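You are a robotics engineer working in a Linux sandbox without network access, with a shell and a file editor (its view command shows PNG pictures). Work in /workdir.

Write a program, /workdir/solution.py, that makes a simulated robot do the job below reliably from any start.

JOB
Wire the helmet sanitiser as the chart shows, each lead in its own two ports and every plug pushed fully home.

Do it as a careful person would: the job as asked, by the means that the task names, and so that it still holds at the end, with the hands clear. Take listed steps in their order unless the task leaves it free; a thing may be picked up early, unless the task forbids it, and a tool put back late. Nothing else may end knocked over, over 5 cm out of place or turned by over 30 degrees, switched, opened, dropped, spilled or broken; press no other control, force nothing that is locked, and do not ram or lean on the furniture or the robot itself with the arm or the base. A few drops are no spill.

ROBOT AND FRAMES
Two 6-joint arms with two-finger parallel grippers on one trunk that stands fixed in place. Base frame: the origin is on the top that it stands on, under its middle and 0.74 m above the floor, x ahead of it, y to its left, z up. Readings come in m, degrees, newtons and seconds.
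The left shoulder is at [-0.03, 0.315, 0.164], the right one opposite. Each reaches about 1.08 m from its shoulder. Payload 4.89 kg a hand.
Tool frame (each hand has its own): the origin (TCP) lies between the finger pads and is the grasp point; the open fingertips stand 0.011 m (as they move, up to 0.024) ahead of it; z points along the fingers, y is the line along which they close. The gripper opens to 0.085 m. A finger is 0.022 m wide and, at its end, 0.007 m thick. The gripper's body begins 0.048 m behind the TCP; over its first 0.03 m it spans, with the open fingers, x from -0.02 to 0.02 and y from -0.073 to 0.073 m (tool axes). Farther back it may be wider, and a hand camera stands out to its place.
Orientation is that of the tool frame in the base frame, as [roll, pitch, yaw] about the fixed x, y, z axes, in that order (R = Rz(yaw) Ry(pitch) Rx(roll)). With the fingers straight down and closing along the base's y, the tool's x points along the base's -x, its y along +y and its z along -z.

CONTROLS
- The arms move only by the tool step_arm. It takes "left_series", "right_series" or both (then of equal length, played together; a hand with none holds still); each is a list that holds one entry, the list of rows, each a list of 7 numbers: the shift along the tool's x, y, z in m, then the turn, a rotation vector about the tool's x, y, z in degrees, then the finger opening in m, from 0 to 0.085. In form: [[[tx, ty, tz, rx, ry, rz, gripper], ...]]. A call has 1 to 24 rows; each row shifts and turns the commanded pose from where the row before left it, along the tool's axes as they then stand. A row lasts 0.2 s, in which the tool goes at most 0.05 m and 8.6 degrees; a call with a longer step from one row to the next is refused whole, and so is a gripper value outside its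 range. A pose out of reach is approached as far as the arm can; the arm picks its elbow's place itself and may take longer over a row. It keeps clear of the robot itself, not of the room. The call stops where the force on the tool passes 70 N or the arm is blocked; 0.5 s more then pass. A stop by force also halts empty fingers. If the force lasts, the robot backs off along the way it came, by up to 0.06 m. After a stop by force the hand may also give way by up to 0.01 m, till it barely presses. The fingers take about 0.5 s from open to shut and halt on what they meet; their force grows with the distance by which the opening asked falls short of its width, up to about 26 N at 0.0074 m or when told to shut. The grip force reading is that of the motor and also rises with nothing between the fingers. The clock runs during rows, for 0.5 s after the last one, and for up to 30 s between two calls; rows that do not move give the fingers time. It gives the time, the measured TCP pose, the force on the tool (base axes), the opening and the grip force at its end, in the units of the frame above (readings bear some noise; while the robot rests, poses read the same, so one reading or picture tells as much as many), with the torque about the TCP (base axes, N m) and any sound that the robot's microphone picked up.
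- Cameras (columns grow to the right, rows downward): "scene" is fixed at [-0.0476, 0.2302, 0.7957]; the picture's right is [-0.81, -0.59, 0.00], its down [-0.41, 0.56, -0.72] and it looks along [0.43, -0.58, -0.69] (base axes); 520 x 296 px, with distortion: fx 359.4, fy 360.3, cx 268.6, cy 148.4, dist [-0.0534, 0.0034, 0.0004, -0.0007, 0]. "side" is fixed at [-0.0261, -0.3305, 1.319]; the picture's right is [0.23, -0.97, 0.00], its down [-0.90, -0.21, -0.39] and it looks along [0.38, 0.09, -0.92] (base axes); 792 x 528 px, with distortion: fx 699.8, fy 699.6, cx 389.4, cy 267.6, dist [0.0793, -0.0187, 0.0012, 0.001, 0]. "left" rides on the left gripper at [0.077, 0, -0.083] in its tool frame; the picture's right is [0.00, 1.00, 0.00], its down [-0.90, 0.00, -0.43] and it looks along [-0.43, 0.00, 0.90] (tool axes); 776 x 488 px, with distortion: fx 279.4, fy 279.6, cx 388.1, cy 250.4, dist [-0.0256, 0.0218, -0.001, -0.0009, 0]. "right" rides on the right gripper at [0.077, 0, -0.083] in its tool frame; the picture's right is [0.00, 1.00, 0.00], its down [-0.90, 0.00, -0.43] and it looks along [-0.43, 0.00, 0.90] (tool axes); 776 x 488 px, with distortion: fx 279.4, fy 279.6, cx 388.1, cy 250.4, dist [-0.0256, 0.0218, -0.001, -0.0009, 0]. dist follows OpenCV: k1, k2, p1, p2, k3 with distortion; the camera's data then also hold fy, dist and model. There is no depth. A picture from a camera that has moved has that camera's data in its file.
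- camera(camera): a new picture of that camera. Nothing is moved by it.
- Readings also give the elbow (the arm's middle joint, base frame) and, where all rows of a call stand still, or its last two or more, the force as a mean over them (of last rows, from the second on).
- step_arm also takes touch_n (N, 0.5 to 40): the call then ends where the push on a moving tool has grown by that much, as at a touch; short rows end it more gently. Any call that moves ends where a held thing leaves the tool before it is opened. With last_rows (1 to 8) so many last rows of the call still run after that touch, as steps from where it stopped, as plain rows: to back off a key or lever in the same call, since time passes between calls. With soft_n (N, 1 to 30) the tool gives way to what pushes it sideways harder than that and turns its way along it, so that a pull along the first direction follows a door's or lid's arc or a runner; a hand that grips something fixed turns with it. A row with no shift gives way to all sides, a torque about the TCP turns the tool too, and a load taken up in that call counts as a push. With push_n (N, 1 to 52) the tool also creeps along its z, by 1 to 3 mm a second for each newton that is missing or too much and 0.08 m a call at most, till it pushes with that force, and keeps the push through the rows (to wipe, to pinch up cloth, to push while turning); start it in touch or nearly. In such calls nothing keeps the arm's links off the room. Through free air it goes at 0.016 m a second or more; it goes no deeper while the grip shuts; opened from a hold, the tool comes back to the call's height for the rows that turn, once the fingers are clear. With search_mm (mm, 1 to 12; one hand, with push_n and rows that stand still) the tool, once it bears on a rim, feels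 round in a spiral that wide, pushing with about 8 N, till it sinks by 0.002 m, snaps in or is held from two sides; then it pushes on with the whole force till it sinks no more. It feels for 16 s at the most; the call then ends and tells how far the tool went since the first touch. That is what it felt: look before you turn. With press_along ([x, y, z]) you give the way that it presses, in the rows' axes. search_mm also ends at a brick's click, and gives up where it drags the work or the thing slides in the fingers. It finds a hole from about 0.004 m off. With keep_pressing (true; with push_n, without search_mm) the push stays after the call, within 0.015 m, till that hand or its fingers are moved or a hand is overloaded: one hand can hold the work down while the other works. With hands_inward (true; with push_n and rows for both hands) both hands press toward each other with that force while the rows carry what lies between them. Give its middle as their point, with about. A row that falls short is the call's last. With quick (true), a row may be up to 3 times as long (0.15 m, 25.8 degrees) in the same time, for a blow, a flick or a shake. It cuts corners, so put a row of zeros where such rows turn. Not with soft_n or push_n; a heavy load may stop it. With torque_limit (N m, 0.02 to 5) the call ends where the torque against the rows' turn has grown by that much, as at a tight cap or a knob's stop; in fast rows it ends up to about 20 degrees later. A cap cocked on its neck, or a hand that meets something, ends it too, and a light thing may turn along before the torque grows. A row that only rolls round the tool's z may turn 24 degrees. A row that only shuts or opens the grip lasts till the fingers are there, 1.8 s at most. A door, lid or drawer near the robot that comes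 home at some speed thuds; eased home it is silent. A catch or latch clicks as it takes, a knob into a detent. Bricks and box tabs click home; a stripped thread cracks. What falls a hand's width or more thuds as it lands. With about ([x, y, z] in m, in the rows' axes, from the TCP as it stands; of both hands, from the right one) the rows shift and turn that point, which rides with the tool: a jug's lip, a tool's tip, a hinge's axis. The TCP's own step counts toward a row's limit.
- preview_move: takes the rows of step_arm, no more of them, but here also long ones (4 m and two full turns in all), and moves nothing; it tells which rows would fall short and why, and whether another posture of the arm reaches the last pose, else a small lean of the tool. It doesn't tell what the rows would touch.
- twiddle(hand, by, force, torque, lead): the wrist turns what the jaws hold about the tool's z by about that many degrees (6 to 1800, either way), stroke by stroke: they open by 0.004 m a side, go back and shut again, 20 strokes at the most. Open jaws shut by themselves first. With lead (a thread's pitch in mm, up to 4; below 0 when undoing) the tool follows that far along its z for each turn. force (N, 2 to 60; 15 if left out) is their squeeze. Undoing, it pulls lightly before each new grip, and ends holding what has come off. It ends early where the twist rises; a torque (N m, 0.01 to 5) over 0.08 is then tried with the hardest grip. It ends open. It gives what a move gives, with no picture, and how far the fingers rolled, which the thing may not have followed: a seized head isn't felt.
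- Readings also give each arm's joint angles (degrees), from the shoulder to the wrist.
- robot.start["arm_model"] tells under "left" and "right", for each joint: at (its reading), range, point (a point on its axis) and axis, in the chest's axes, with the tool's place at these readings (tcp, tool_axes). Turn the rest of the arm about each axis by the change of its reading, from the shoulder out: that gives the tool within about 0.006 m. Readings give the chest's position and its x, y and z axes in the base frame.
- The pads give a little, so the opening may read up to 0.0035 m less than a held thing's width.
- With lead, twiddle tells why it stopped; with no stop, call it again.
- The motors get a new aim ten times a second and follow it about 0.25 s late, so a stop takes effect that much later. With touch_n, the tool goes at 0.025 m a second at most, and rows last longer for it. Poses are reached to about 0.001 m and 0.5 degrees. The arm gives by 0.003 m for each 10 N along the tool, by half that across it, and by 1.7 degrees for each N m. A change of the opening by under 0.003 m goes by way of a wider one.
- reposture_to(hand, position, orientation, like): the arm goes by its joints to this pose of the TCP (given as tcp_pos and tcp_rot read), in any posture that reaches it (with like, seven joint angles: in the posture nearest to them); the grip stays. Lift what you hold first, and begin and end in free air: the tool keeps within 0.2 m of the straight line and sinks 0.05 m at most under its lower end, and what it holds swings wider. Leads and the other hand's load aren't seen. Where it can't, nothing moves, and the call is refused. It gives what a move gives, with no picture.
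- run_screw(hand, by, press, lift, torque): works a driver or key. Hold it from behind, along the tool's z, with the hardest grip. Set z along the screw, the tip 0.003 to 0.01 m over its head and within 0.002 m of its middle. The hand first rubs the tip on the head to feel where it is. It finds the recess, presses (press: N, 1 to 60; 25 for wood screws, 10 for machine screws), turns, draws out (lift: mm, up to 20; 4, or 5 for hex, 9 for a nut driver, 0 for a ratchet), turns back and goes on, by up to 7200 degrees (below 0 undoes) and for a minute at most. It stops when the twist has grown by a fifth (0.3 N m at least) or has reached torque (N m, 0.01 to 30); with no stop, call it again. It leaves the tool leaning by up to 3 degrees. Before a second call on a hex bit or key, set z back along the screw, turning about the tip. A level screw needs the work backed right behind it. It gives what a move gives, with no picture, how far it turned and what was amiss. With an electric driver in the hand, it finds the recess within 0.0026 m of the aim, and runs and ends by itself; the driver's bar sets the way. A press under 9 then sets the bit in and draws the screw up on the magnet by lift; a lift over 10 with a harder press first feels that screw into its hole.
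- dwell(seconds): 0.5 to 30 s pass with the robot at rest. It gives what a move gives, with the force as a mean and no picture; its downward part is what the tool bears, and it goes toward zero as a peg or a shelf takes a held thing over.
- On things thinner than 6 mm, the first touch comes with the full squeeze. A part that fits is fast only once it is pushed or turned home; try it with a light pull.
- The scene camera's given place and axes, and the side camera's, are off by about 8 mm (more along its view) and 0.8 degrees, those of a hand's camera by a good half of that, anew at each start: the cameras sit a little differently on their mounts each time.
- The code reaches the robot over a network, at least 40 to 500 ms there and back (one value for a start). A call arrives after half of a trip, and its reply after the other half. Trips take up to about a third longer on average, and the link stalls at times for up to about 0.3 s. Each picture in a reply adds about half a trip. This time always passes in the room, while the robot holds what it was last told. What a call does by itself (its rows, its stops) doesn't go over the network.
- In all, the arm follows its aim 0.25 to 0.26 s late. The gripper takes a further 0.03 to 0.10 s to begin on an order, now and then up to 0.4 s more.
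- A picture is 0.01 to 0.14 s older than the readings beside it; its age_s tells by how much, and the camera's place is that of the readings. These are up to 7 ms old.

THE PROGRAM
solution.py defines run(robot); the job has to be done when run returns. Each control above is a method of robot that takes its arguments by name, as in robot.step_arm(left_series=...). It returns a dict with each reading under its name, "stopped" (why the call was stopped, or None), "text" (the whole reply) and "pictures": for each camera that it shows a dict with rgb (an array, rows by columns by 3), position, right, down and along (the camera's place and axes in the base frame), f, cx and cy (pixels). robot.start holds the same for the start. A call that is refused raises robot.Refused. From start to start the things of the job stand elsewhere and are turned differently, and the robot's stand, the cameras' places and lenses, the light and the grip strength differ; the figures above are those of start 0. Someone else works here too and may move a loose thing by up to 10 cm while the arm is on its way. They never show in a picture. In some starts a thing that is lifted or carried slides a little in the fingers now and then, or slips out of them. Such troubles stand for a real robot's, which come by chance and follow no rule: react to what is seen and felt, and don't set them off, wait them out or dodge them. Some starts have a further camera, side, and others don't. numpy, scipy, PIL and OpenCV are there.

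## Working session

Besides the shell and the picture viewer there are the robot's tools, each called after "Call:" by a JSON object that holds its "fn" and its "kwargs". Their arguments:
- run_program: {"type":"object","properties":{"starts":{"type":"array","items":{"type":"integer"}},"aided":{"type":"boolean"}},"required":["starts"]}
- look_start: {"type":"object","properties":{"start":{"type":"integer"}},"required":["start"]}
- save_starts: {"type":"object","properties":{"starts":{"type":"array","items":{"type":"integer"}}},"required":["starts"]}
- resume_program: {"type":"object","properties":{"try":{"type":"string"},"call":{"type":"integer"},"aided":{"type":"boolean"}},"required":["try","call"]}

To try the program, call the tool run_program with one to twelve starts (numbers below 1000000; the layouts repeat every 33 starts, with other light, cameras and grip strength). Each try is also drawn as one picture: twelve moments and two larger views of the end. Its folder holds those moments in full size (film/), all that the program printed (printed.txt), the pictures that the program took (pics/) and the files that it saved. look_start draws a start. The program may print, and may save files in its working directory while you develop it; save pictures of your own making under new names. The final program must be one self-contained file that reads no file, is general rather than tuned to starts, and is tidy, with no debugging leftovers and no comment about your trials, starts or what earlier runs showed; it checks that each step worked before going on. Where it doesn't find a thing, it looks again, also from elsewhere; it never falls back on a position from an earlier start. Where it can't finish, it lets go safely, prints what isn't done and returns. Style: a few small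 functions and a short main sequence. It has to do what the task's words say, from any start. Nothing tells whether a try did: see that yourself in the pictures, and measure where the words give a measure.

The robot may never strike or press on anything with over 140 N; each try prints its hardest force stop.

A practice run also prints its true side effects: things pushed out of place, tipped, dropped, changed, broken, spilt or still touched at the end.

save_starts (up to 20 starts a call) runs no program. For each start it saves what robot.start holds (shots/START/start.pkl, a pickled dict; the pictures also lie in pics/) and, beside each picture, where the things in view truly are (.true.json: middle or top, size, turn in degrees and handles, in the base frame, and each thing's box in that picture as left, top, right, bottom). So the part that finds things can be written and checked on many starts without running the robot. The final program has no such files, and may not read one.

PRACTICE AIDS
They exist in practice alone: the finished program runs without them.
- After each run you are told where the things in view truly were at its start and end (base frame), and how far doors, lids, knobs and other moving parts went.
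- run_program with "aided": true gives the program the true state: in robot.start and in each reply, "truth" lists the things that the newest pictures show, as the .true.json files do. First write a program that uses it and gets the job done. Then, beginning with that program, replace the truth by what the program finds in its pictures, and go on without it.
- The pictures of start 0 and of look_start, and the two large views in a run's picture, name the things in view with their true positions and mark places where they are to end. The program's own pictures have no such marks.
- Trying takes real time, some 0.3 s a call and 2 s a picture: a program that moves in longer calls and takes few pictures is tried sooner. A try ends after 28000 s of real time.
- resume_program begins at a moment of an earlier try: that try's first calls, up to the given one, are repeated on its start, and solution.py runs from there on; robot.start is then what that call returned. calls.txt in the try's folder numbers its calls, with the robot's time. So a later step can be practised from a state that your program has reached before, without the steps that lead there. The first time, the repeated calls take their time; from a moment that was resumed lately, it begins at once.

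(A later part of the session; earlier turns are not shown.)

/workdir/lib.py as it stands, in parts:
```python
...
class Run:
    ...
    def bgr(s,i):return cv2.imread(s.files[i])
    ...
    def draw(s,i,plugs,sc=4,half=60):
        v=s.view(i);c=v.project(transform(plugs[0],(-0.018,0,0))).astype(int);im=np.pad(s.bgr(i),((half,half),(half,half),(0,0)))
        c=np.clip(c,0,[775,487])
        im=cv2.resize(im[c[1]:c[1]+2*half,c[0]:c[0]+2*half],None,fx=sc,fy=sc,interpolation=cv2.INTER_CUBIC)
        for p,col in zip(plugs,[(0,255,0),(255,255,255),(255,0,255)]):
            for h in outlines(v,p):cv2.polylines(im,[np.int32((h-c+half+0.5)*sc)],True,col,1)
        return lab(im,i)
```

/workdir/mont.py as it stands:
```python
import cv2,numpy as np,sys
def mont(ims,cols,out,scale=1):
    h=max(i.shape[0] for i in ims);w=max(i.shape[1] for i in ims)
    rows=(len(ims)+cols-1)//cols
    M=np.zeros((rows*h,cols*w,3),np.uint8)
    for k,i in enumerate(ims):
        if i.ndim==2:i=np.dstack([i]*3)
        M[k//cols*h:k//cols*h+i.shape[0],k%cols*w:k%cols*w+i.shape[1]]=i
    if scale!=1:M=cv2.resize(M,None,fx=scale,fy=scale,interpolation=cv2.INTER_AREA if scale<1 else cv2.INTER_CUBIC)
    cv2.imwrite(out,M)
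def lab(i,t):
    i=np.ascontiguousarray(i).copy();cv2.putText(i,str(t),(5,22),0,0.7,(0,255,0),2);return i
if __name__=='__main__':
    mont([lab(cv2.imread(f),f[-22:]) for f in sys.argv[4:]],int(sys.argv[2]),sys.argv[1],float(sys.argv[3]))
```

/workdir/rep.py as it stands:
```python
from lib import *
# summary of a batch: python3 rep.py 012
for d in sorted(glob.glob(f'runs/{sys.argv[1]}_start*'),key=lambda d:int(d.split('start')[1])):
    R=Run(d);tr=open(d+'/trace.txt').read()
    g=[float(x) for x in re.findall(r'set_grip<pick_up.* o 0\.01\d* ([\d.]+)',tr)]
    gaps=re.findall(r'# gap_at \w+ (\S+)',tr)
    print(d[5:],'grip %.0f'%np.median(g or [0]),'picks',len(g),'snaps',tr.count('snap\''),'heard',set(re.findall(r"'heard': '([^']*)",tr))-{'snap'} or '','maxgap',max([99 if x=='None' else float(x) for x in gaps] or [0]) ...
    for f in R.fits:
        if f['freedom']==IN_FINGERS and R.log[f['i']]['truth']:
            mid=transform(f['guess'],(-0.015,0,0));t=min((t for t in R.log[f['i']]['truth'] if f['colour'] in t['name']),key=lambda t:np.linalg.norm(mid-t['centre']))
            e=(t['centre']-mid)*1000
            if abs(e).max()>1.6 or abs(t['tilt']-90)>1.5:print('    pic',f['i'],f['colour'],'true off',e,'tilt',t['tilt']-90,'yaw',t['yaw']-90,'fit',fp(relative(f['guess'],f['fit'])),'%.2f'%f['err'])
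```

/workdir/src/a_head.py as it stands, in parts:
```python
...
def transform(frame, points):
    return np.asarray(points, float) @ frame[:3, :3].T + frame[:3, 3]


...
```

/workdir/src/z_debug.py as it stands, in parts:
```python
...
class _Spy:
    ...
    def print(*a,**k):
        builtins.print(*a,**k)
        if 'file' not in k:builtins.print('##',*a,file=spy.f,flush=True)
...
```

Call:
{"fn": "run_program", "kwargs": {"starts": [23,4,3,6,7,8,9,10,11,12], "aided": true}}

```text
start 23: the program ran to its end; ended at 240 s after 183 calls; force stops 0; side effects: none; picture: runs/012_start23/film.png
truly, at the start (base frame, m): red lead middle [0.097, -0.067, 0.003]; red plug middle [0.259, 0.138, 0.007], turned 80.0 degrees; red plug middle [0.182, -0.315, 0.007], turned 80.0 degrees; yellow lead middle [0.162, -0.11, 0.003]; yellow plug middle [0.266, 0.051, 0.007], turned 88.0 degrees; yellow plug middle [0.253, -0.279, 0.007], turned 88.0 degrees; blue lead middle [0.185, -0.093, 0.003]; blue plug middle [0.275, -0.009, 0.007], turned 78.0 degrees; blue plug middle [0.235, -0.205, 0.007], turned 78.0 degrees; wiring chart middle [0.541, -0.12, 0.303], turned -90.0 degrees; polisher leaflet middle [0.541, 0.35, 0.303], turned -90.0 degrees; worn pad middle [0.255, 0.252, 0.021], turned -90.0 degrees
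truly, at the end (base frame, m): red lead middle [0.178, -0.169, 0.013]; red plug middle [0.325, 0.01, 0.04], turned 89.0 degrees; red plug middle [0.325, -0.365, 0.04], turned 91.0 degrees; yellow lead middle [0.207, 0.012, 0.017]; yellow plug middle [0.325, 0.135, 0.04], turned 90.0 degrees; yellow plug middle [0.325, -0.1, 0.04], turned 90.0 degrees; blue lead middle [0.25, -0.135, 0.028]; blue plug middle [0.325, -0.045, 0.04], turned 90.0 degrees; blue plug middle [0.325, -0.225, 0.04], turned 91.0 degrees; wiring chart middle [0.541, -0.12, 0.303], turned -90.0 degrees
Not done: []

start 4: the program ran to its end; ended at 280 s after 180 calls; force stops 0; side effects: none; picture: runs/012_start4/film.png
truly, at the start (base frame, m): red lead middle [0.234, -0.199, 0.003]; red plug middle [0.338, 0.041, 0.007], turned 95.0 degrees; red plug middle [0.38, -0.417, 0.007], turned 95.0 degrees; yellow lead middle [0.298, -0.183, 0.003]; yellow plug middle [0.374, -0.007, 0.007], turned 97.0 degrees; yellow plug middle [0.415, -0.334, 0.007], turned 97.0 degrees; blue lead middle [0.324, -0.165, 0.003]; blue plug middle [0.378, -0.055, 0.007], turned 99.0 degrees; blue plug middle [0.41, -0.253, 0.007], turned 99.0 degrees; wiring chart middle [0.647, -0.153, 0.303], turned -91.0 degrees; polisher leaflet middle [0.641, 0.3, 0.303], turned -90.0 degrees; worn pad middle [0.355, 0.202, 0.021], turned -90.0 degrees
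truly, at the end (base frame, m): red lead middle [0.28, -0.211, 0.012]; red plug middle [0.425, -0.04, 0.04], turned 90.0 degrees; red plug middle [0.425, -0.415, 0.04], turned 90.0 degrees; yellow lead middle [0.309, -0.035, 0.019]; yellow plug middle [0.425, 0.085, 0.04], turned 90.0 degrees; yellow plug middle [0.425, -0.15, 0.04], turned 90.0 degrees; blue lead middle [0.35, -0.185, 0.028]; blue plug middle [0.425, -0.095, 0.04], turned 90.0 degrees; blue plug middle [0.425, -0.275, 0.04], turned 90.0 degrees; wiring chart middle [0.647, -0.153, 0.303], turned -91.0 degrees; worn pad middle [0.355, 0.202, 0.021], turned -90.0 degrees; pad board middle [0.355, 0.202, 0.004], turned -90.0 degrees
Not done: []

start 3: the program ran to its end; ended at 229 s after 186 calls; force stops 0; side effects: none; picture: runs/012_start3/film.png
truly, at the start (base frame, m): red lead middle [0.248, -0.25, 0.003]; red plug middle [0.357, -0.012, 0.007], turned 94.0 degrees; red plug middle [0.388, -0.471, 0.007], turned 94.0 degrees; yellow lead middle [0.263, -0.231, 0.003]; yellow plug middle [0.376, -0.076, 0.007], turned 85.0 degrees; yellow plug middle [0.344, -0.405, 0.007], turned 85.0 degrees; blue lead middle [0.322, -0.275, 0.003]; blue plug middle [0.384, -0.17, 0.007], turned 95.0 degrees; blue plug middle [0.401, -0.369, 0.007], turned 95.0 degrees; wiring chart middle [0.652, -0.215, 0.303], turned -90.0 degrees; polisher leaflet middle [0.641, 0.25, 0.303], turned -90.0 degrees; worn pad middle [0.355, 0.152, 0.021], turned -90.0 degrees; pad board middle [0.355, 0.152, 0.004], turned -90.0 degrees; spindle thumb nut middle [0.38, 0.3, 0.109], turned -90.0 degrees; clamp flange middle [0.38, 0.3, 0.097], turned -90.0 degrees; new pad middle [0.38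, 0.3, 0.081], turned -90.0 degrees
truly, at the end (base frame, m): red lead middle [0.281, -0.261, 0.012]; red plug middle [0.425, -0.09, 0.04], turned 89.0 degrees; red plug middle [0.425, -0.465, 0.04], turned 90.0 degrees; yellow lead middle [0.309, -0.086, 0.018]; yellow plug middle [0.425, 0.035, 0.04], turned 90.0 degrees; yellow plug middle [0.425, -0.2, 0.04], turned 90.0 degrees; blue lead middle [0.35, -0.235, 0.027]; blue plug middle [0.425, -0.145, 0.04], turned 90.0 degrees; blue plug middle [0.425, -0.325, 0.04], turned 90.0 degrees; spindle thumb nut middle [0.38, 0.3, 0.109], turned -90.0 degrees; clamp flange middle [0.38, 0.3, 0.097], turned -90.0 degrees; new pad middle [0.38, 0.3, 0.081], turned -90.0 degrees; spindle polisher middle [0.38, 0.3, 0.058], turned -90.0 degrees; polisher leaflet middle [0.641, 0.25, 0.303], turned -90.0 degrees; worn pad middle [0.355, 0.152, 0.021], turned -90.0 degrees; wiring chart middle [0.652, -0.215, 0.303], turned -90.0 degrees
Not done: []

start 6: the program ran to its end; ended at 244 s after 181 calls; force stops 0; side effects: none; picture: runs/012_start6/film.png
truly, at the start (base frame, m): red lead middle [0.181, -0.117, 0.003]; red plug middle [0.329, 0.099, 0.007], turned 84.0 degrees; red plug middle [0.283, -0.359, 0.007], turned 84.0 degrees; yellow lead middle [0.209, -0.088, 0.003]; yellow plug middle [0.343, 0.05, 0.007], turned 76.0 degrees; yellow plug middle [0.266, -0.271, 0.007], turned 77.0 degrees; blue lead middle [0.259, -0.118, 0.003]; blue plug middle [0.35, -0.036, 0.007], turned 78.0 degrees; blue plug middle [0.307, -0.231, 0.007], turned 78.0 degrees; wiring chart middle [0.591, -0.12, 0.303], turned -90.0 degrees; polisher leaflet middle [0.591, 0.35, 0.303], turned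 -90.0 degrees; worn pad middle [0.305, 0.252, 0.021], turned -90.0 degrees; pad board middle [0.305, 0.252, 0.004], turned -90.0 degrees
truly, at the end (base frame, m): red lead middle [0.233, -0.165, 0.013]; red plug middle [0.375, 0.01, 0.04], turned 90.0 degrees; red plug middle [0.375, -0.365, 0.04], turned 90.0 degrees; yellow lead middle [0.258, 0.012, 0.016]; yellow plug middle [0.375, 0.135, 0.04], turned 89.0 degrees; yellow plug middle [0.375, -0.1, 0.04], turned 90.0 degrees; blue lead middle [0.3, -0.135, 0.025]; blue plug middle [0.374, -0.045, 0.039], turned 90.0 degrees; blue plug middle [0.375, -0.225, 0.04], turned 90.0 degrees; wiring chart middle [0.591, -0.12, 0.303], turned -90.0 degrees
Not done: []

start 7: the program ran to its end; ended at 221 s after 183 calls; force stops 0; side effects: none; picture: runs/012_start7/film.png
truly, at the start (base frame, m): red lead middle [0.208, -0.131, 0.003]; red plug middle [0.347, 0.091, 0.007], turned 86.0 degrees; red plug middle [0.319, -0.368, 0.007], turned 86.0 degrees; yellow lead middle [0.229, -0.14, 0.003]; yellow plug middle [0.32, 0.028, 0.007], turned 92.0 degrees; yellow plug middle [0.332, -0.301, 0.007], turned 92.0 degrees; blue lead middle [0.238, -0.155, 0.003]; blue plug middle [0.317, -0.062, 0.007], turned 85.0 degrees; blue plug middle [0.3, -0.261, 0.007], turned 85.0 degrees; wiring chart middle [0.601, -0.16, 0.303], turned -90.0 degrees; polisher leaflet middle [0.591, 0.3, 0.303], turned -90.0 degrees; worn pad middle [0.305, 0.202, 0.021], turned -90.0 degrees; pad board middle [0.305, 0.202, 0.004], turned -90.0 degrees
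truly, at the end (base frame, m): red lead middle [0.229, -0.217, 0.012]; red plug middle [0.375, -0.04, 0.039], turned 90.0 degrees; red plug middle [0.375, -0.415, 0.04], turned 90.0 degrees; yellow lead middle [0.258, -0.039, 0.018]; yellow plug middle [0.375, 0.085, 0.04], turned 89.0 degrees; yellow plug middle [0.375, -0.15, 0.04], turned 90.0 degrees; blue lead middle [0.3, -0.185, 0.028]; blue plug middle [0.375, -0.095, 0.04], turned 89.0 degrees; blue plug middle [0.375, -0.275, 0.04], turned 90.0 degrees; wiring chart middle [0.601, -0.16, 0.303], turned -90.0 degrees; worn pad middle [0.305, 0.202, 0.021], turned -90.0 degrees; pad board middle [0.305, 0.202, 0.004], turned -90.0 degrees
Not done: []

start 8: the program ran to its end; ended at 228 s after 180 calls; force stops 0; side effects: none; picture: runs/012_start8/film.png
truly, at the start (base frame, m): red lead middle [0.194, -0.09, 0.003]; red plug middle [0.321, 0.139, 0.007], turned 90.0 degrees; red plug middle [0.317, -0.321, 0.007], turned 90.0 degrees; yellow lead middle [0.22, -0.099, 0.003]; yellow plug middle [0.311, 0.07, 0.007], turned 92.0 degrees; yellow plug middle [0.325, -0.26, 0.007], turned 92.0 degrees; blue lead middle [0.241, -0.088, 0.003]; blue plug middle [0.339, -0.015, 0.007], turned 72.0 degrees; blue plug middle [0.278, -0.205, 0.007], turned 72.0 degrees; wiring chart middle [0.59, -0.116, 0.303], turned -91.0 degrees; worn pad middle [0.305, 0.252, 0.021], turned -90.0 degrees; polisher leaflet middle [0.591, 0.35, 0.303], turned -90.0 degrees
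truly, at the end (base frame, m): red lead middle [0.228, -0.168, 0.013]; red plug middle [0.375, 0.01, 0.04], turned 90.0 degrees; red plug middle [0.375, -0.365, 0.04], turned 90.0 degrees; yellow lead middle [0.259, 0.009, 0.017]; yellow plug middle [0.375, 0.135, 0.04], turned 90.0 degrees; yellow plug middle [0.375, -0.1, 0.04], turned 91.0 degrees; blue lead middle [0.3, -0.135, 0.028]; blue plug middle [0.375, -0.045, 0.04], turned 90.0 degrees; blue plug middle [0.375, -0.225, 0.04], turned 90.0 degrees; wiring chart middle [0.59, -0.116, 0.303], turned -91.0 degrees
Not done: []

start 9: the program ran to its end; ended at 245 s after 181 calls; force stops 0; side effects: none; picture: runs/012_start9/film.png
truly, at the start (base frame, m): red lead middle [0.216, -0.178, 0.003]; red plug middle [0.375, 0.03, 0.007], turned 81.0 degrees; red plug middle [0.305, -0.424, 0.007], turned 81.0 degrees; yellow lead middle [0.253, -0.193, 0.003]; yellow plug middle [0.34, -0.021, 0.007], turned 94.0 degrees; yellow plug middle [0.358, -0.349, 0.007], turned 93.0 degrees; blue lead middle [0.249, -0.167, 0.004]; blue plug middle [0.31, -0.059, 0.007], turned 99.0 degrees; blue plug middle [0.331, -0.257, 0.007], turned 98.0 degrees; wiring chart middle [0.643, -0.146, 0.303], turned -90.0 degrees; polisher leaflet middle [0.641, 0.3, 0.303], turned -90.0 degrees; worn pad middle [0.355, 0.202, 0.021], turned -90.0 degrees; pad board middle [0.355, 0.202, 0.004], turned -90.0 degrees; spindle thumb nut middle [0.38, 0.35, 0.109], turned -90.0 degrees; clamp flange middle [0.38, 0.35, 0.097], turned -90.0 degrees; new pad middle [0.38, 0.35, 0.081], turned -90.0 degrees
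truly, at the end (base frame, m): red lead middle [0.284, -0.212, 0.011]; red plug middle [0.425, -0.04, 0.04], turned 90.0 degrees; red plug middle [0.425, -0.415, 0.04], turned 90.0 degrees; yellow lead middle [0.346, -0.082, 0.029]; yellow plug middle [0.425, 0.085, 0.04], turned 91.0 degrees; yellow plug middle [0.425, -0.15, 0.04], turned 90.0 degrees; blue lead middle [0.351, -0.18, 0.025]; blue plug middle [0.425, -0.095, 0.04], turned 90.0 degrees; blue plug middle [0.425, -0.275, 0.04], turned 90.0 degrees; wiring chart middle [0.643, -0.146, 0.303], turned -90.0 degrees; worn pad middle [0.355, 0.202, 0.021], turned -90.0 degrees; pad board middle [0.355, 0.202, 0.004], turned -90.0 degrees
Not done: []

start 10: the program ran to its end; ended at 240 s after 197 calls; force stops 0; side effects: none; picture: runs/012_start10/film.png
truly, at the start (base frame, m): red lead middle [0.211, -0.254, 0.003]; red plug middle [0.323, -0.023, 0.007], turned 94.0 degrees; red plug middle [0.349, -0.479, 0.007], turned 92.0 degrees; yellow lead middle [0.194, -0.214, 0.003]; yellow plug middle [0.31, -0.062, 0.007], turned 82.0 degrees; yellow plug middle [0.271, -0.39, 0.007], turned 81.0 degrees; blue lead middle [0.208, -0.2, 0.005]; blue plug middle [0.305, -0.129, 0.007], turned 68.0 degrees; blue plug middle [0.245, -0.319, 0.007], turned 69.0 degrees; wiring chart middle [0.603, -0.226, 0.303], turned -90.0 degrees; polisher leaflet middle [0.591, 0.25, 0.303], turned -90.0 degrees; worn pad middle [0.305, 0.152, 0.021], turned -90.0 degrees; pad board middle [0.305, 0.152, 0.004], turned -90.0 degrees; spindle thumb nut middle [0.33, 0.3, 0.109], turned -90.0 degrees; clamp flange middle [0.33, 0.3, 0.097], turned -90.0 degrees; new pad middle [0.33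, 0.3, 0.081], turned -90.0 degrees
truly, at the end (base frame, m): red lead middle [0.252, -0.238, 0.012]; red plug middle [0.375, -0.09, 0.04], turned 90.0 degrees; red plug middle [0.375, -0.465, 0.04], turned 90.0 degrees; yellow lead middle [0.26, -0.099, 0.019]; yellow plug middle [0.375, 0.035, 0.04], turned 90.0 degrees; yellow plug middle [0.375, -0.2, 0.041], turned 90.0 degrees; blue lead middle [0.299, -0.235, 0.029]; blue plug middle [0.375, -0.145, 0.04], turned 90.0 degrees; blue plug middle [0.375, -0.325, 0.04], turned 90.0 degrees; wiring chart middle [0.603, -0.226, 0.303], turned -90.0 degrees; worn pad middle [0.305, 0.152, 0.021], turned -90.0 degrees; pad board middle [0.305, 0.152, 0.004], turned -90.0 degrees; polisher leaflet middle [0.591, 0.25, 0.303], turned -90.0 degrees
Not done: []

start 11: the program ran to its end; ended at 254 s after 182 calls; force stops 0; side effects: none; picture: runs/012_start11/film.png
truly, at the start (base frame, m): red lead middle [0.173, -0.115, 0.003]; red plug middle [0.316, 0.104, 0.007], turned 85.0 degrees; red plug middle [0.279, -0.354, 0.007], turned 85.0 degrees; yellow lead middle [0.243, -0.144, 0.004]; yellow plug middle [0.331, 0.025, 0.007], turned 93.0 degrees; yellow plug middle [0.351, -0.304, 0.007], turned 92.0 degrees; blue lead middle [0.239, -0.113, 0.004]; blue plug middle [0.326, -0.028, 0.007], turned 79.0 degrees; blue plug middle [0.292, -0.222, 0.007], turned 81.0 degrees; wiring chart middle [0.595, -0.134, 0.303], turned -91.0 degrees; worn pad middle [0.305, 0.252, 0.021], turned -90.0 degrees; polisher leaflet middle [0.591, 0.35, 0.303], turned -90.0 degrees; pad board middle [0.305, 0.252, 0.004], turned -90.0 degrees
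truly, at the end (base frame, m): red lead middle [0.233, -0.165, 0.011]; red plug middle [0.375, 0.01, 0.04], turned 91.0 degrees; red plug middle [0.375, -0.365, 0.04], turned 90.0 degrees; yellow lead middle [0.3, -0.08, 0.025]; yellow plug middle [0.407, 0.063, 0.008], turned 98.0 degrees; yellow plug middle [0.375, -0.1, 0.04], turned 90.0 degrees; blue lead middle [0.3, -0.133, 0.029]; blue plug middle [0.375, -0.045, 0.04], turned 90.0 degrees; blue plug middle [0.375, -0.225, 0.041], turned 90.0 degrees; wiring chart middle [0.595, -0.134, 0.303], turned -91.0 degrees
Not done: []

start 12: the program ran to its end; ended at 258 s after 181 calls; force stops 0; side effects: none; picture: runs/012_start12/film.png
truly, at the start (base frame, m): red lead middle [0.184, -0.079, 0.003]; red plug middle [0.334, 0.136, 0.007], turned 84.0 degrees; red plug middle [0.283, -0.322, 0.007], turned 84.0 degrees; yellow lead middle [0.195, -0.091, 0.003]; yellow plug middle [0.325, 0.049, 0.007], turned 78.0 degrees; yellow plug middle [0.255, -0.273, 0.007], turned 78.0 degrees; blue lead middle [0.244, -0.129, 0.003]; blue plug middle [0.293, -0.016, 0.007], turned 102.0 degrees; blue plug middle [0.334, -0.212, 0.007], turned 102.0 degrees; wiring chart middle [0.596, -0.105, 0.303], turned -88.0 degrees; worn pad middle [0.305, 0.252, 0.021], turned -90.0 degrees; polisher leaflet middle [0.591, 0.35, 0.303], turned -90.0 degrees; pad board middle [0.305, 0.252, 0.004], turned -90.0 degrees
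truly, at the end (base frame, m): red lead middle [0.228, -0.169, 0.013]; red plug middle [0.375, 0.01, 0.04], turned 90.0 degrees; red plug middle [0.375, -0.365, 0.04], turned 91.0 degrees; yellow lead middle [0.257, 0.011, 0.017]; yellow plug middle [0.375, 0.135, 0.04], turned 90.0 degrees; yellow plug middle [0.375, -0.1, 0.04], turned 91.0 degrees; blue lead middle [0.3, -0.135, 0.028]; blue plug middle [0.375, -0.045, 0.04], turned 90.0 degrees; blue plug middle [0.375, -0.225, 0.04], turned 90.0 degrees; wiring chart middle [0.596, -0.105, 0.303], turned -88.0 degrees
Not done: []
```

```bash
cd /workdir; python3 rep.py 012
```

```text
012_start3 grip 22 picks 6 snaps 6 heard  maxgap 0.33 maxerr 0.06 hands 1
012_start4 grip 20 picks 6 snaps 6 heard  maxgap 0.41 maxerr 0.08 hands 0
012_start6 grip 36 picks 6 snaps 6 heard  maxgap 0.24 maxerr 0.08 hands 0
    pic 21 blue true off [-0.6 -0.1 -0.5] tilt 4 yaw 0.0 fit (2.2,0.3,-0.5|-0.0,-11.0,-0.0) 0.01
    pic 39 yellow true off [-1.6  0.  -0. ] tilt 3 yaw -1.0 fit (-3.2,0.1,3.5|0.0,-4.3,-0.0) 0.01
012_start7 grip 42 picks 6 snaps 6 heard  maxgap 0.48 maxerr 0.10 hands 0
    pic 27 red true off [1.3 0.4 0.4] tilt 3 yaw -1.0 fit (2.4,-0.2,-1.3|-0.0,-3.4,-0.0) 0.01
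    pic 33 red true off [1.6 0.4 0.4] tilt 0 yaw 0.0 fit (3.2,-0.1,-1.9|0.0,-1.8,-0.0) 0.02
012_start8 grip 23 picks 6 snaps 6 heard  maxgap 0.1 maxerr 0.04 hands 0
012_start9 grip 45 picks 6 snaps 6 heard  maxgap -0.2 maxerr 0.06 hands 0
012_start10 grip 44 picks 6 snaps 6 heard  maxgap -0.31 maxerr 0.09 hands 2
012_start11 grip 24 picks 6 snaps 6 heard {'pop'} maxgap 0.07 maxerr 0.08 hands 0
    pic 27 blue true off [-0.4 -0.6  0.2] tilt -2 yaw 0.0 fit (1.7,0.1,-1.2|0.0,-0.6,-0.0) 0.02
    pic 51 red true off [-1.7 -0.5  1.3] tilt 4 yaw -1.0 fit (-2.1,0.0,2.1|-0.0,-3.8,0.0) 0.06
012_start12 grip 35 picks 6 snaps 6 heard  maxgap 0.34 maxerr 0.07 hands 0
012_start23 grip 24 picks 6 snaps 6 heard  maxgap 0.51 maxerr 0.09 hands 0
    pic 21 blue true off [ 0.4 -0.5 -0.6] tilt 2 yaw 0.0 fit (1.1,-0.1,-0.2|-0.0,-4.4,-0.0) 0.02
```

```bash
cd /workdir && cat > show.py <<'E'
from lib import *
# show.py cols scale RUN:idx,idx ...
ims=[]
for a in sys.argv[3:]:
    r,idx=a.split(':');R=Run(r)
    idx=[i for i,l in enumerate(R.log) if idx[1:] in l['who']] if idx[0]=='@' else eval(idx+',')
    ims+=[lab(R.bgr(i),'%s #%d'%(r[9:],i)) for i in idx]
mont(ims,int(sys.argv[1]),'v/a.png',float(sys.argv[2]))
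E
grep -n -B22 -A4 "pop" runs/012_start11/trace.txt | cut -d- -f2- | cut -c1-210; python3 show.py 3 0.66 012_start11:35,41,47,48,50,51,52,53 012_start9:53
```

```text
157 move<rise<plug_in l 3  218.2 [365.6 134.8  89.5] [179.8, 7.3, 179.7] f [0.2, 0.0, 0.2] o 0.0276 0.0  
158 plug_in<next_plug PIC 46 r(316,104,7;-3,0) r(375,-365,40;0,0) y(375,135,40;0,-1) y(375,-100,40;-1,-1) b(375,-45,40;0,0) b(375,-225,41;0,-2)
158   # fit_plug gap_at yellow (389.0,135.5,40.1|0.0,0.0,0.0) d(-0.1,0.0,0.0|0.0,0.0,0.0) err 0.017
158   # gap_at yellow 0.07
159 reaches<views_from<take_stock l every row is in reach
160 move<views_from<take_stock l 9  221.7 [ 317.2 -115.7  248.9] [180.0, -4.0, 179.8] f [0.5, -0.7, 0.1] o 0.0276 0.0  
161 views_from<take_stock<next_plug PIC 47 r(316,104,7;-3,0) r(375,-365,40;0,0) y(375,135,40;0,-1) y(375,-100,40;-1,-1) b(375,-45,40;0,0) b(375,-225,41;0,-2)
161   # find_loose red (330.1,103.2,7.0|0.0,0.0,-1.2)
161   # bother 1 1.85
162 reaches<plan_carry<next_plug l every row is in reach
163 move<pick_up<next_plug l 10  225.5 [309.8 102.7  83.7] [-180.0, 8.1, 178.8] f [-1.0, -0.2, 0.4] o 0.0276 0.2  
164 refit<pick_up<next_plug PIC 48 r(316,104,7;-3,0) r(375,-365,40;0,0) y(375,135,40;0,-1) y(375,-100,40;-1,-1) b(375,-45,40;0,0) b(375,-225,41;0,-2)
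164   # fit_plug refit red (331.0,103.5,7.0|0.0,0.0,-2.3) d(0.9,0.3,0.0|0.0,0.0,-1.1) err 0.066
165 move<pick_up<next_plug l 2 {'touch_n': 6} 228.6 [308.7 103.6  47. ] [179.9, 8.0, 177.8] f [0.0, -0.3, -0.1] o 0.0276 0.0  
166 refit<pick_up<next_plug PIC 49 r(316,104,7;-3,0) r(375,-365,40;0,0) y(375,135,40;1,1) y(375,-100,40;-1,-1) b(375,-45,40;0,0) b(375,-225,41;0,-2)
166   # fit_plug refit red (330.9,104.1,7.0|0.0,0.0,-2.2) d(-0.1,0.6,0.0|0.0,0.0,0.1) err 0.061
167 move<feel<pick_up l 6 {'touch_n': 5} 231.4 [309.9 104.8  29.5] [179.7, 8.4, 177.6] f [1.9, 0.9, 1.9] o 0.0282 0.7 stopped in row 6 (left hand): the force on the tool changed by as much as was asked; the com
168 move<feel<pick_up l 2  232.6 [309.8 104.5  30.5] [179.7, 8.3, 177.7] f [1.2, 0.1, 2.1] o 0.0283 0.4  
169 set_grip<pick_up<next_plug l 2  234.0 [310.4 104.7  31.5] [179.6, 8.4, 177.7] f [1.7, 1.5, 2.4] o 0.0139 23.3  
170 refit<pick_up<next_plug PIC 50 r(321,104,8;-3,4) r(375,-365,40;0,0) y(374,135,36;1,10) y(375,-100,40;0,-1) b(375,-45,40;0,0) b(375,-225,41;0,-2)
170   # fit_plug refit red (337.5,104.7,7.0|0.0,0.0,-1.6) d(6.6,0.9,0.0|0.0,0.0,0.7) err 0.066
171 move<pick_up<next_plug l 5  236.4 [310.2 103.3  88.5] [179.7, 8.3, 177.7] f [-0.4, 0.9, -1.1] o 0.0139 23.6  
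0.1, 0.1, -0.7] o 0.0139 24.4  {'heard': 'pop'}
173 move<plug_in<next_plug l 3  239.9 [338.7   9.8  63.2] [179.7, 8.3, 179.5] f [0.5, -0.1, -1.0] o 0.0139 24.0  
174 refit<plug_in<next_plug PIC 51 r(349,10,40;-1,4) r(375,-365,40;0,0) y(401,51,11;19,-16) y(375,-100,40;0,-1) b(375,-45,40;0,0) b(375,-225,41;0,-2)
174   # fit_plug refit red (363.6,10.6,40.7|-0.1,-3.7,0.2) d(-2.1,0.0,2.1|-0.0,-3.8,0.0) err 0.058
175 move<plug_in<next_plug l 2  241.7 [347.2   9.6  62.8] [179.7, 8.3, 179.5] f [-0.6, -0.3, -0.8] o 0.0139 23.7  
```

View /workdir/v/a.png

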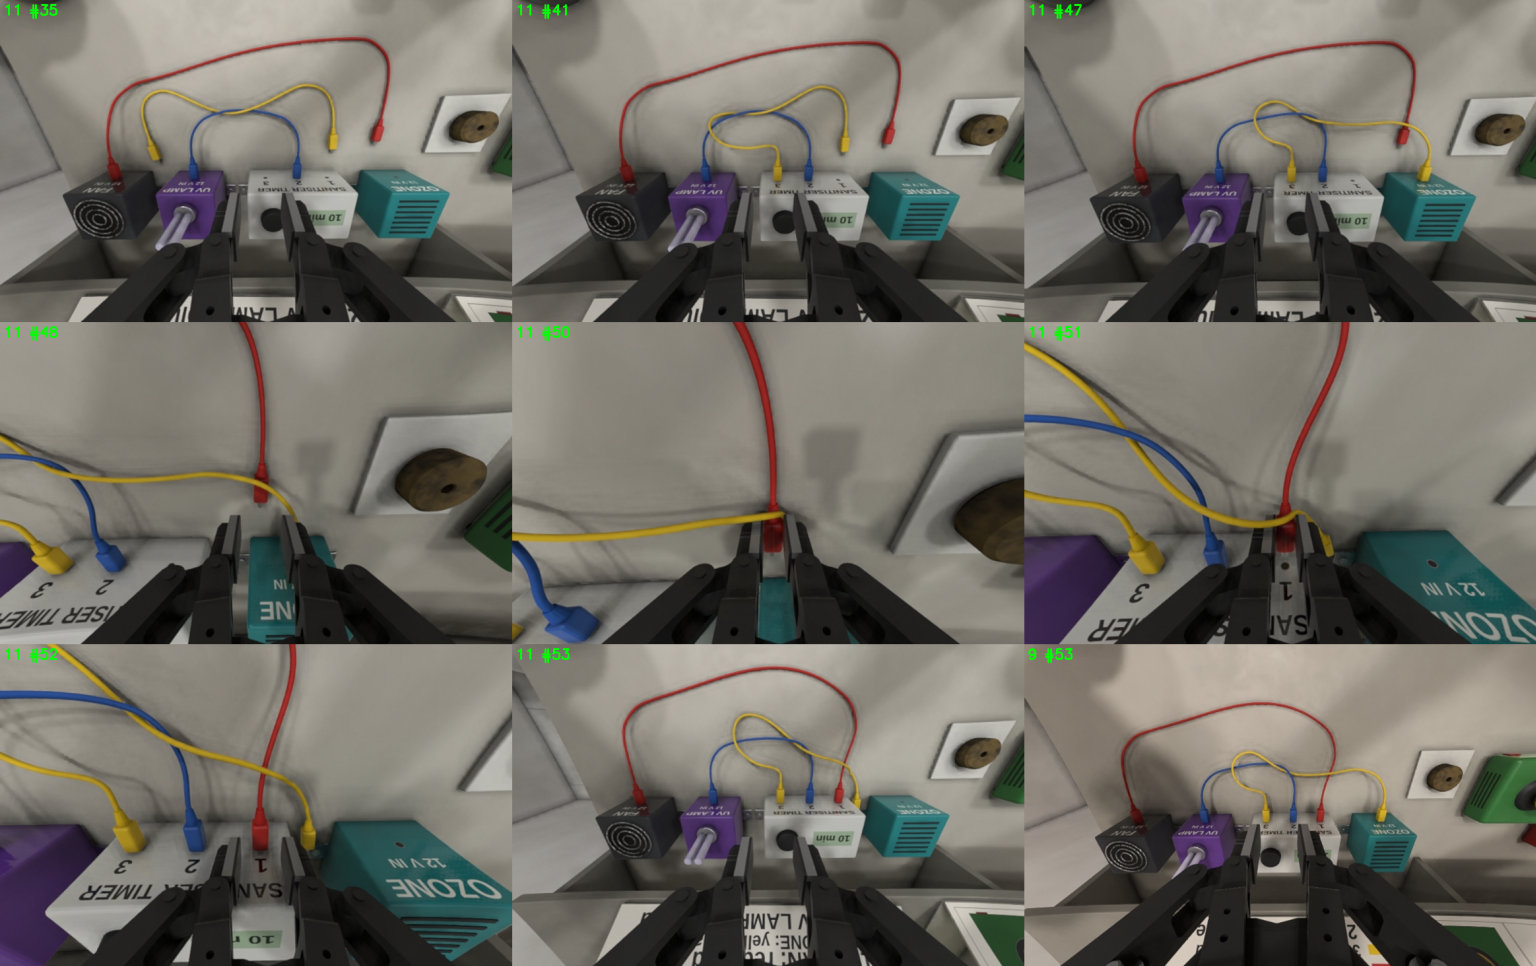

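```bash
cd /workdir && cat > t6.py <<'E'
from lib import *
ims=[]
for r,ii in (('012_start6',(21,39)),('012_start7',(27,33)),('012_start23',(21,)),('012_start11',(27,))):
    R=Run(r)
    for i in ii:
        for f in R.fits:
            if i-2<=f['i']<=i:
                l=R.log[f['i']];mid=transform(f['guess'],(-0.015,0,0));t=min(l['truth'],key=lambda t:np.linalg.norm(mid-t['centre']))
                print(r,f['i'],t['centre'],t['yaw']-90,t['tilt']-90,'in tool',transform(np.linalg.inv(l['tcp']),t['centre'])*1000,l['o'])
                if f['i']>i-2:ims.append(R.draw(f['i'],[f['fit'] if f['i']<i else f['guess']],2,90))
mont(ims,4,'v/a.png')
E
python3 t6.py; grep -h "stopped in" runs/012_*/trace.txt | grep -v press_home | cut -c1-170
```

```text
012_start6 19 [0.35, -0.036, 0.007] -12.0 0 in tool [-1.5 -0.6 43.1] 0.0284
012_start6 20 [0.35, -0.035, 0.007] -12.0 0 in tool [-3.5  0.4 20.6] 0.0138
012_start6 21 [0.353, -0.045, 0.039] 0.0 4 in tool [-3.8  0.2 21.1] 0.0138
012_start6 37 [0.266, -0.271, 0.007] -13.0 0 in tool [-1.2 -1.7 40.1] 0.028
012_start6 38 [0.266, -0.27, 0.007] -13.0 0 in tool [-3.7  0.2 20.2] 0.0142
012_start6 39 [0.351, -0.101, 0.039] -1.0 3 in tool [-3.1  0.4 20.1] 0.0142
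012_start7 25 [0.347, 0.091, 0.007] -4.0 0 in tool [-0.5 -0.  40.1] 0.0278
012_start7 26 [0.348, 0.09, 0.007] -3.0 1 in tool [-5.7 -0.4 21.9] 0.014
012_start7 27 [0.353, -0.04, 0.04] -1.0 3 in tool [-5.1 -0.  21.4] 0.014
012_start7 31 [0.319, -0.369, 0.007] 0.0 0 in tool [-2.4  0.1 39.1] 0.0277
012_start7 32 [0.319, -0.369, 0.007] 0.0 0 in tool [-4.6  0.  20.5] 0.0139
012_start7 33 [0.354, -0.415, 0.04] 0.0 0 in tool [-5.3 -0.3 20.2] 0.0139
012_start23 19 [0.275, -0.009, 0.007] -12.0 0 in tool [ 0.1 -0.4 38.6] 0.0276
012_start23 20 [0.275, -0.01, 0.007] -12.0 0 in tool [-4.6 -0.2 20. ] 0.0141
012_start23 21 [0.306, -0.047, 0.039] 0.0 2 in tool [-4.   0.2 20.5] 0.0141
012_start11 25 [0.292, -0.222, 0.008] -8.0 -2 in tool [-1.5 -1.8 40.7] 0.0277
012_start11 26 [0.292, -0.222, 0.008] -8.0 -2 in tool [-3.  -0.4 19.3] 0.014
012_start11 27 [0.351, -0.224, 0.039] 0.0 -2 in tool [-2.9  0.1 20.1] 0.014
167 move<feel<pick_up l 6 {'touch_n': 5} 231.4 [309.9 104.8  29.5] [179.7, 8.4, 177.6] f [1.9, 0.9, 1.9] o 0.0282 0.7 stopped in row 6 (left hand): the force on the tool 
```

View /workdir/v/a.png

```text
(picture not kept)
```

```bash
cd /workdir && ls -la src && cat src/f_main.py | sed -n 1,100p
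```

```text
total 60
drwxr-xr-x 2 agent agent  4096 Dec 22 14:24 .
drwxr-xr-x 8 agent agent  4096 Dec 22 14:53 ..
-rw-r--r-- 1 agent agent  2716 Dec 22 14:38 a_head.py
-rw-r--r-- 1 agent agent  2208 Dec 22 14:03 b_view.py
-rw-r--r-- 1 agent agent  4090 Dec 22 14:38 c_hand.py
-rw-r--r-- 1 agent agent  3555 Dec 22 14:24 d_ports.py
-rw-r--r-- 1 agent agent  4627 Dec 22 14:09 e_plugs.py
-rw-r--r-- 1 agent agent 13643 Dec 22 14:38 f_main.py
-rw-r--r-- 1 agent agent  1637 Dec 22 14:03 x_collect.py
-rw-r--r-- 1 agent agent   798 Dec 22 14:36 y_exp.py
-rw-r--r-- 1 agent agent  3546 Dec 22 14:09 z_debug.py
# ---------------------------------------------------------------- getting to know the bench

# Each arm's way from over the work to where it is clear of the other arm.
OVER_WORK = pointing((0.33, -0.12, 0.28))
WAYS_OUT = {
    "left": [pointing((0.33, 0.3, 0.3))],
    "right": [pointing((x, y, 0.32), yaw=yaw) for x, y, yaw in (
        (0.36, -0.42, 0), (0.42, -0.55, -20), (0.28, -0.73, -38), (0.06, -0.8, -55),
        (-0.16, -0.74, -72))]}


class Bench:
    """The two hands, of which one works at a time, and the places of the ports."""

    def __init__(self, robot):
        self.hand, self.idle = Hand(robot, "right"), Hand(robot, "left")
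        self.ports, self.sightings = {}, []

    @property
    def front(self):
        return min(port[0] for port in self.ports.values())

    def get_ready(self):
        for hand, way in ((self.idle, WAYS_OUT["left"]), (self.hand, WAYS_OUT["right"][:1])):
            hand.move(pointing((way[0][0, 3], hand.pose[1, 3], 0.32)), way[-1])

    def change_hands(self):
        self.hand.move(OVER_WORK, *WAYS_OUT[self.hand.name])
        self.hand, self.idle = self.idle, self.hand
        self.hand.move(*WAYS_OUT[self.hand.name][::-1], OVER_WORK)


def views_from(hand, places):
    """Pictures from those of the places that the hand reaches, taken as they are asked for."""
    for place in places:
        if hand.reaches(place):
            with suppress(Setback):
                hand.move(place)
            yield hand.look()


def find_boxes(hand):
    """Rough places of all ports, from the teal ozone box and the purple lamp box."""
    places = [pointing((x, y, 0.26), tilt) for x, y, tilt in (
        (0.31, -0.11, 14), (0.34, -0.21, 12), (0.3, -0.03, 18), (0.38, -0.3, 10), (0.3, 0.05, 20))]
    for view in views_from(hand, places):
        ozone, lamp = box_front(view, "teal"), box_front(view, "purple")
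        if ozone is not None and lamp is not None and abs(ozone[0] - lamp[0]) < 0.03:
            timer, pitch = (ozone + lamp) / 2, np.array([0, TIMER_PITCH, 0])
            return {"OZONE": ozone, "1": timer + pitch, "2": timer, "3": timer - pitch,
                    "UV LAMP": lamp, "FAN": lamp - (0, BOX_WIDTH + 0.05, 0)}
    raise Setback("the boxes are not to be seen")


def facing(port, tilt, yaw, roll, distance):
    """A tool pose that points at the port from a distance and is clear of its box."""
    place = pointing(port, tilt, yaw, roll) @ pose((0, 0, -distance))
    place[0, 3] = min(place[0, 3], port[0] - 0.05)
    return place


def survey(bench):
    """Measures the ports that the working hand can see, and with them its camera's mounting."""
    wide = [(30, 0, 20), (30, -35, 0), (5, 0, -15), (30, 35, 0), (20, 0, 0), (15, 20, 15)]
    near = [(12, 0, 0), (25, -20, -20), (5, 0, -10), (10, -25, -30), (15, 15, 15), (0, 0, -20)]
    for names, angles, distance, wanted in (
            (["1", "2", "3"], wide, 0.105, 4), (["OZONE"], near, 0.07, 1),
            (["UV LAMP"], near, 0.07, 1), (["FAN"], near, 0.07, 2)):
        middle = names[len(names) // 2]
        places = (facing(bench.ports[middle], *angle, distance) for angle in angles)
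        for view in views_from(bench.hand, places):
            holes = find_holes(view, [bench.ports[name] for name in names])
            bench.sightings += [(name, view, hole) for name, hole in zip(names, holes)]
            wanted -= len(holes) > 0
            if not wanted:
                break
        if bench.sightings:
            misses = adjust(bench.ports, [bench.hand.mount, bench.idle.mount], bench.sightings)
            bench.sightings = [seen for seen, miss in zip(bench.sightings, misses) if miss < 2]


def find_ports(bench):
    bench.get_ready()
    bench.ports = find_boxes(bench.hand)
    survey(bench)
    for _ in range(3):
        bench.change_hands()
        survey(bench)
        names = [name for name, _, _ in bench.sightings]
        own = sum(view.mount is bench.hand.mount for _, view, _ in bench.sightings)
        if min(map(names.count, bench.ports)) >= 2 and min(own, len(names) - own) >= 9:
            return
    raise Setback("the ports could not be measured")


def gap_at(view, colour, port):
    """How far the plug in the port is from home; None if it holds no plug of that colour."""
    guess = min((pose(port - (gap, 0, 0)) for gap in (0, 0.004, 0.008)),
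                key=lambda plug: misfit(view, colour, plug))
    plug, error = fit_plug(view, colour, guess, IN_PORT)
```

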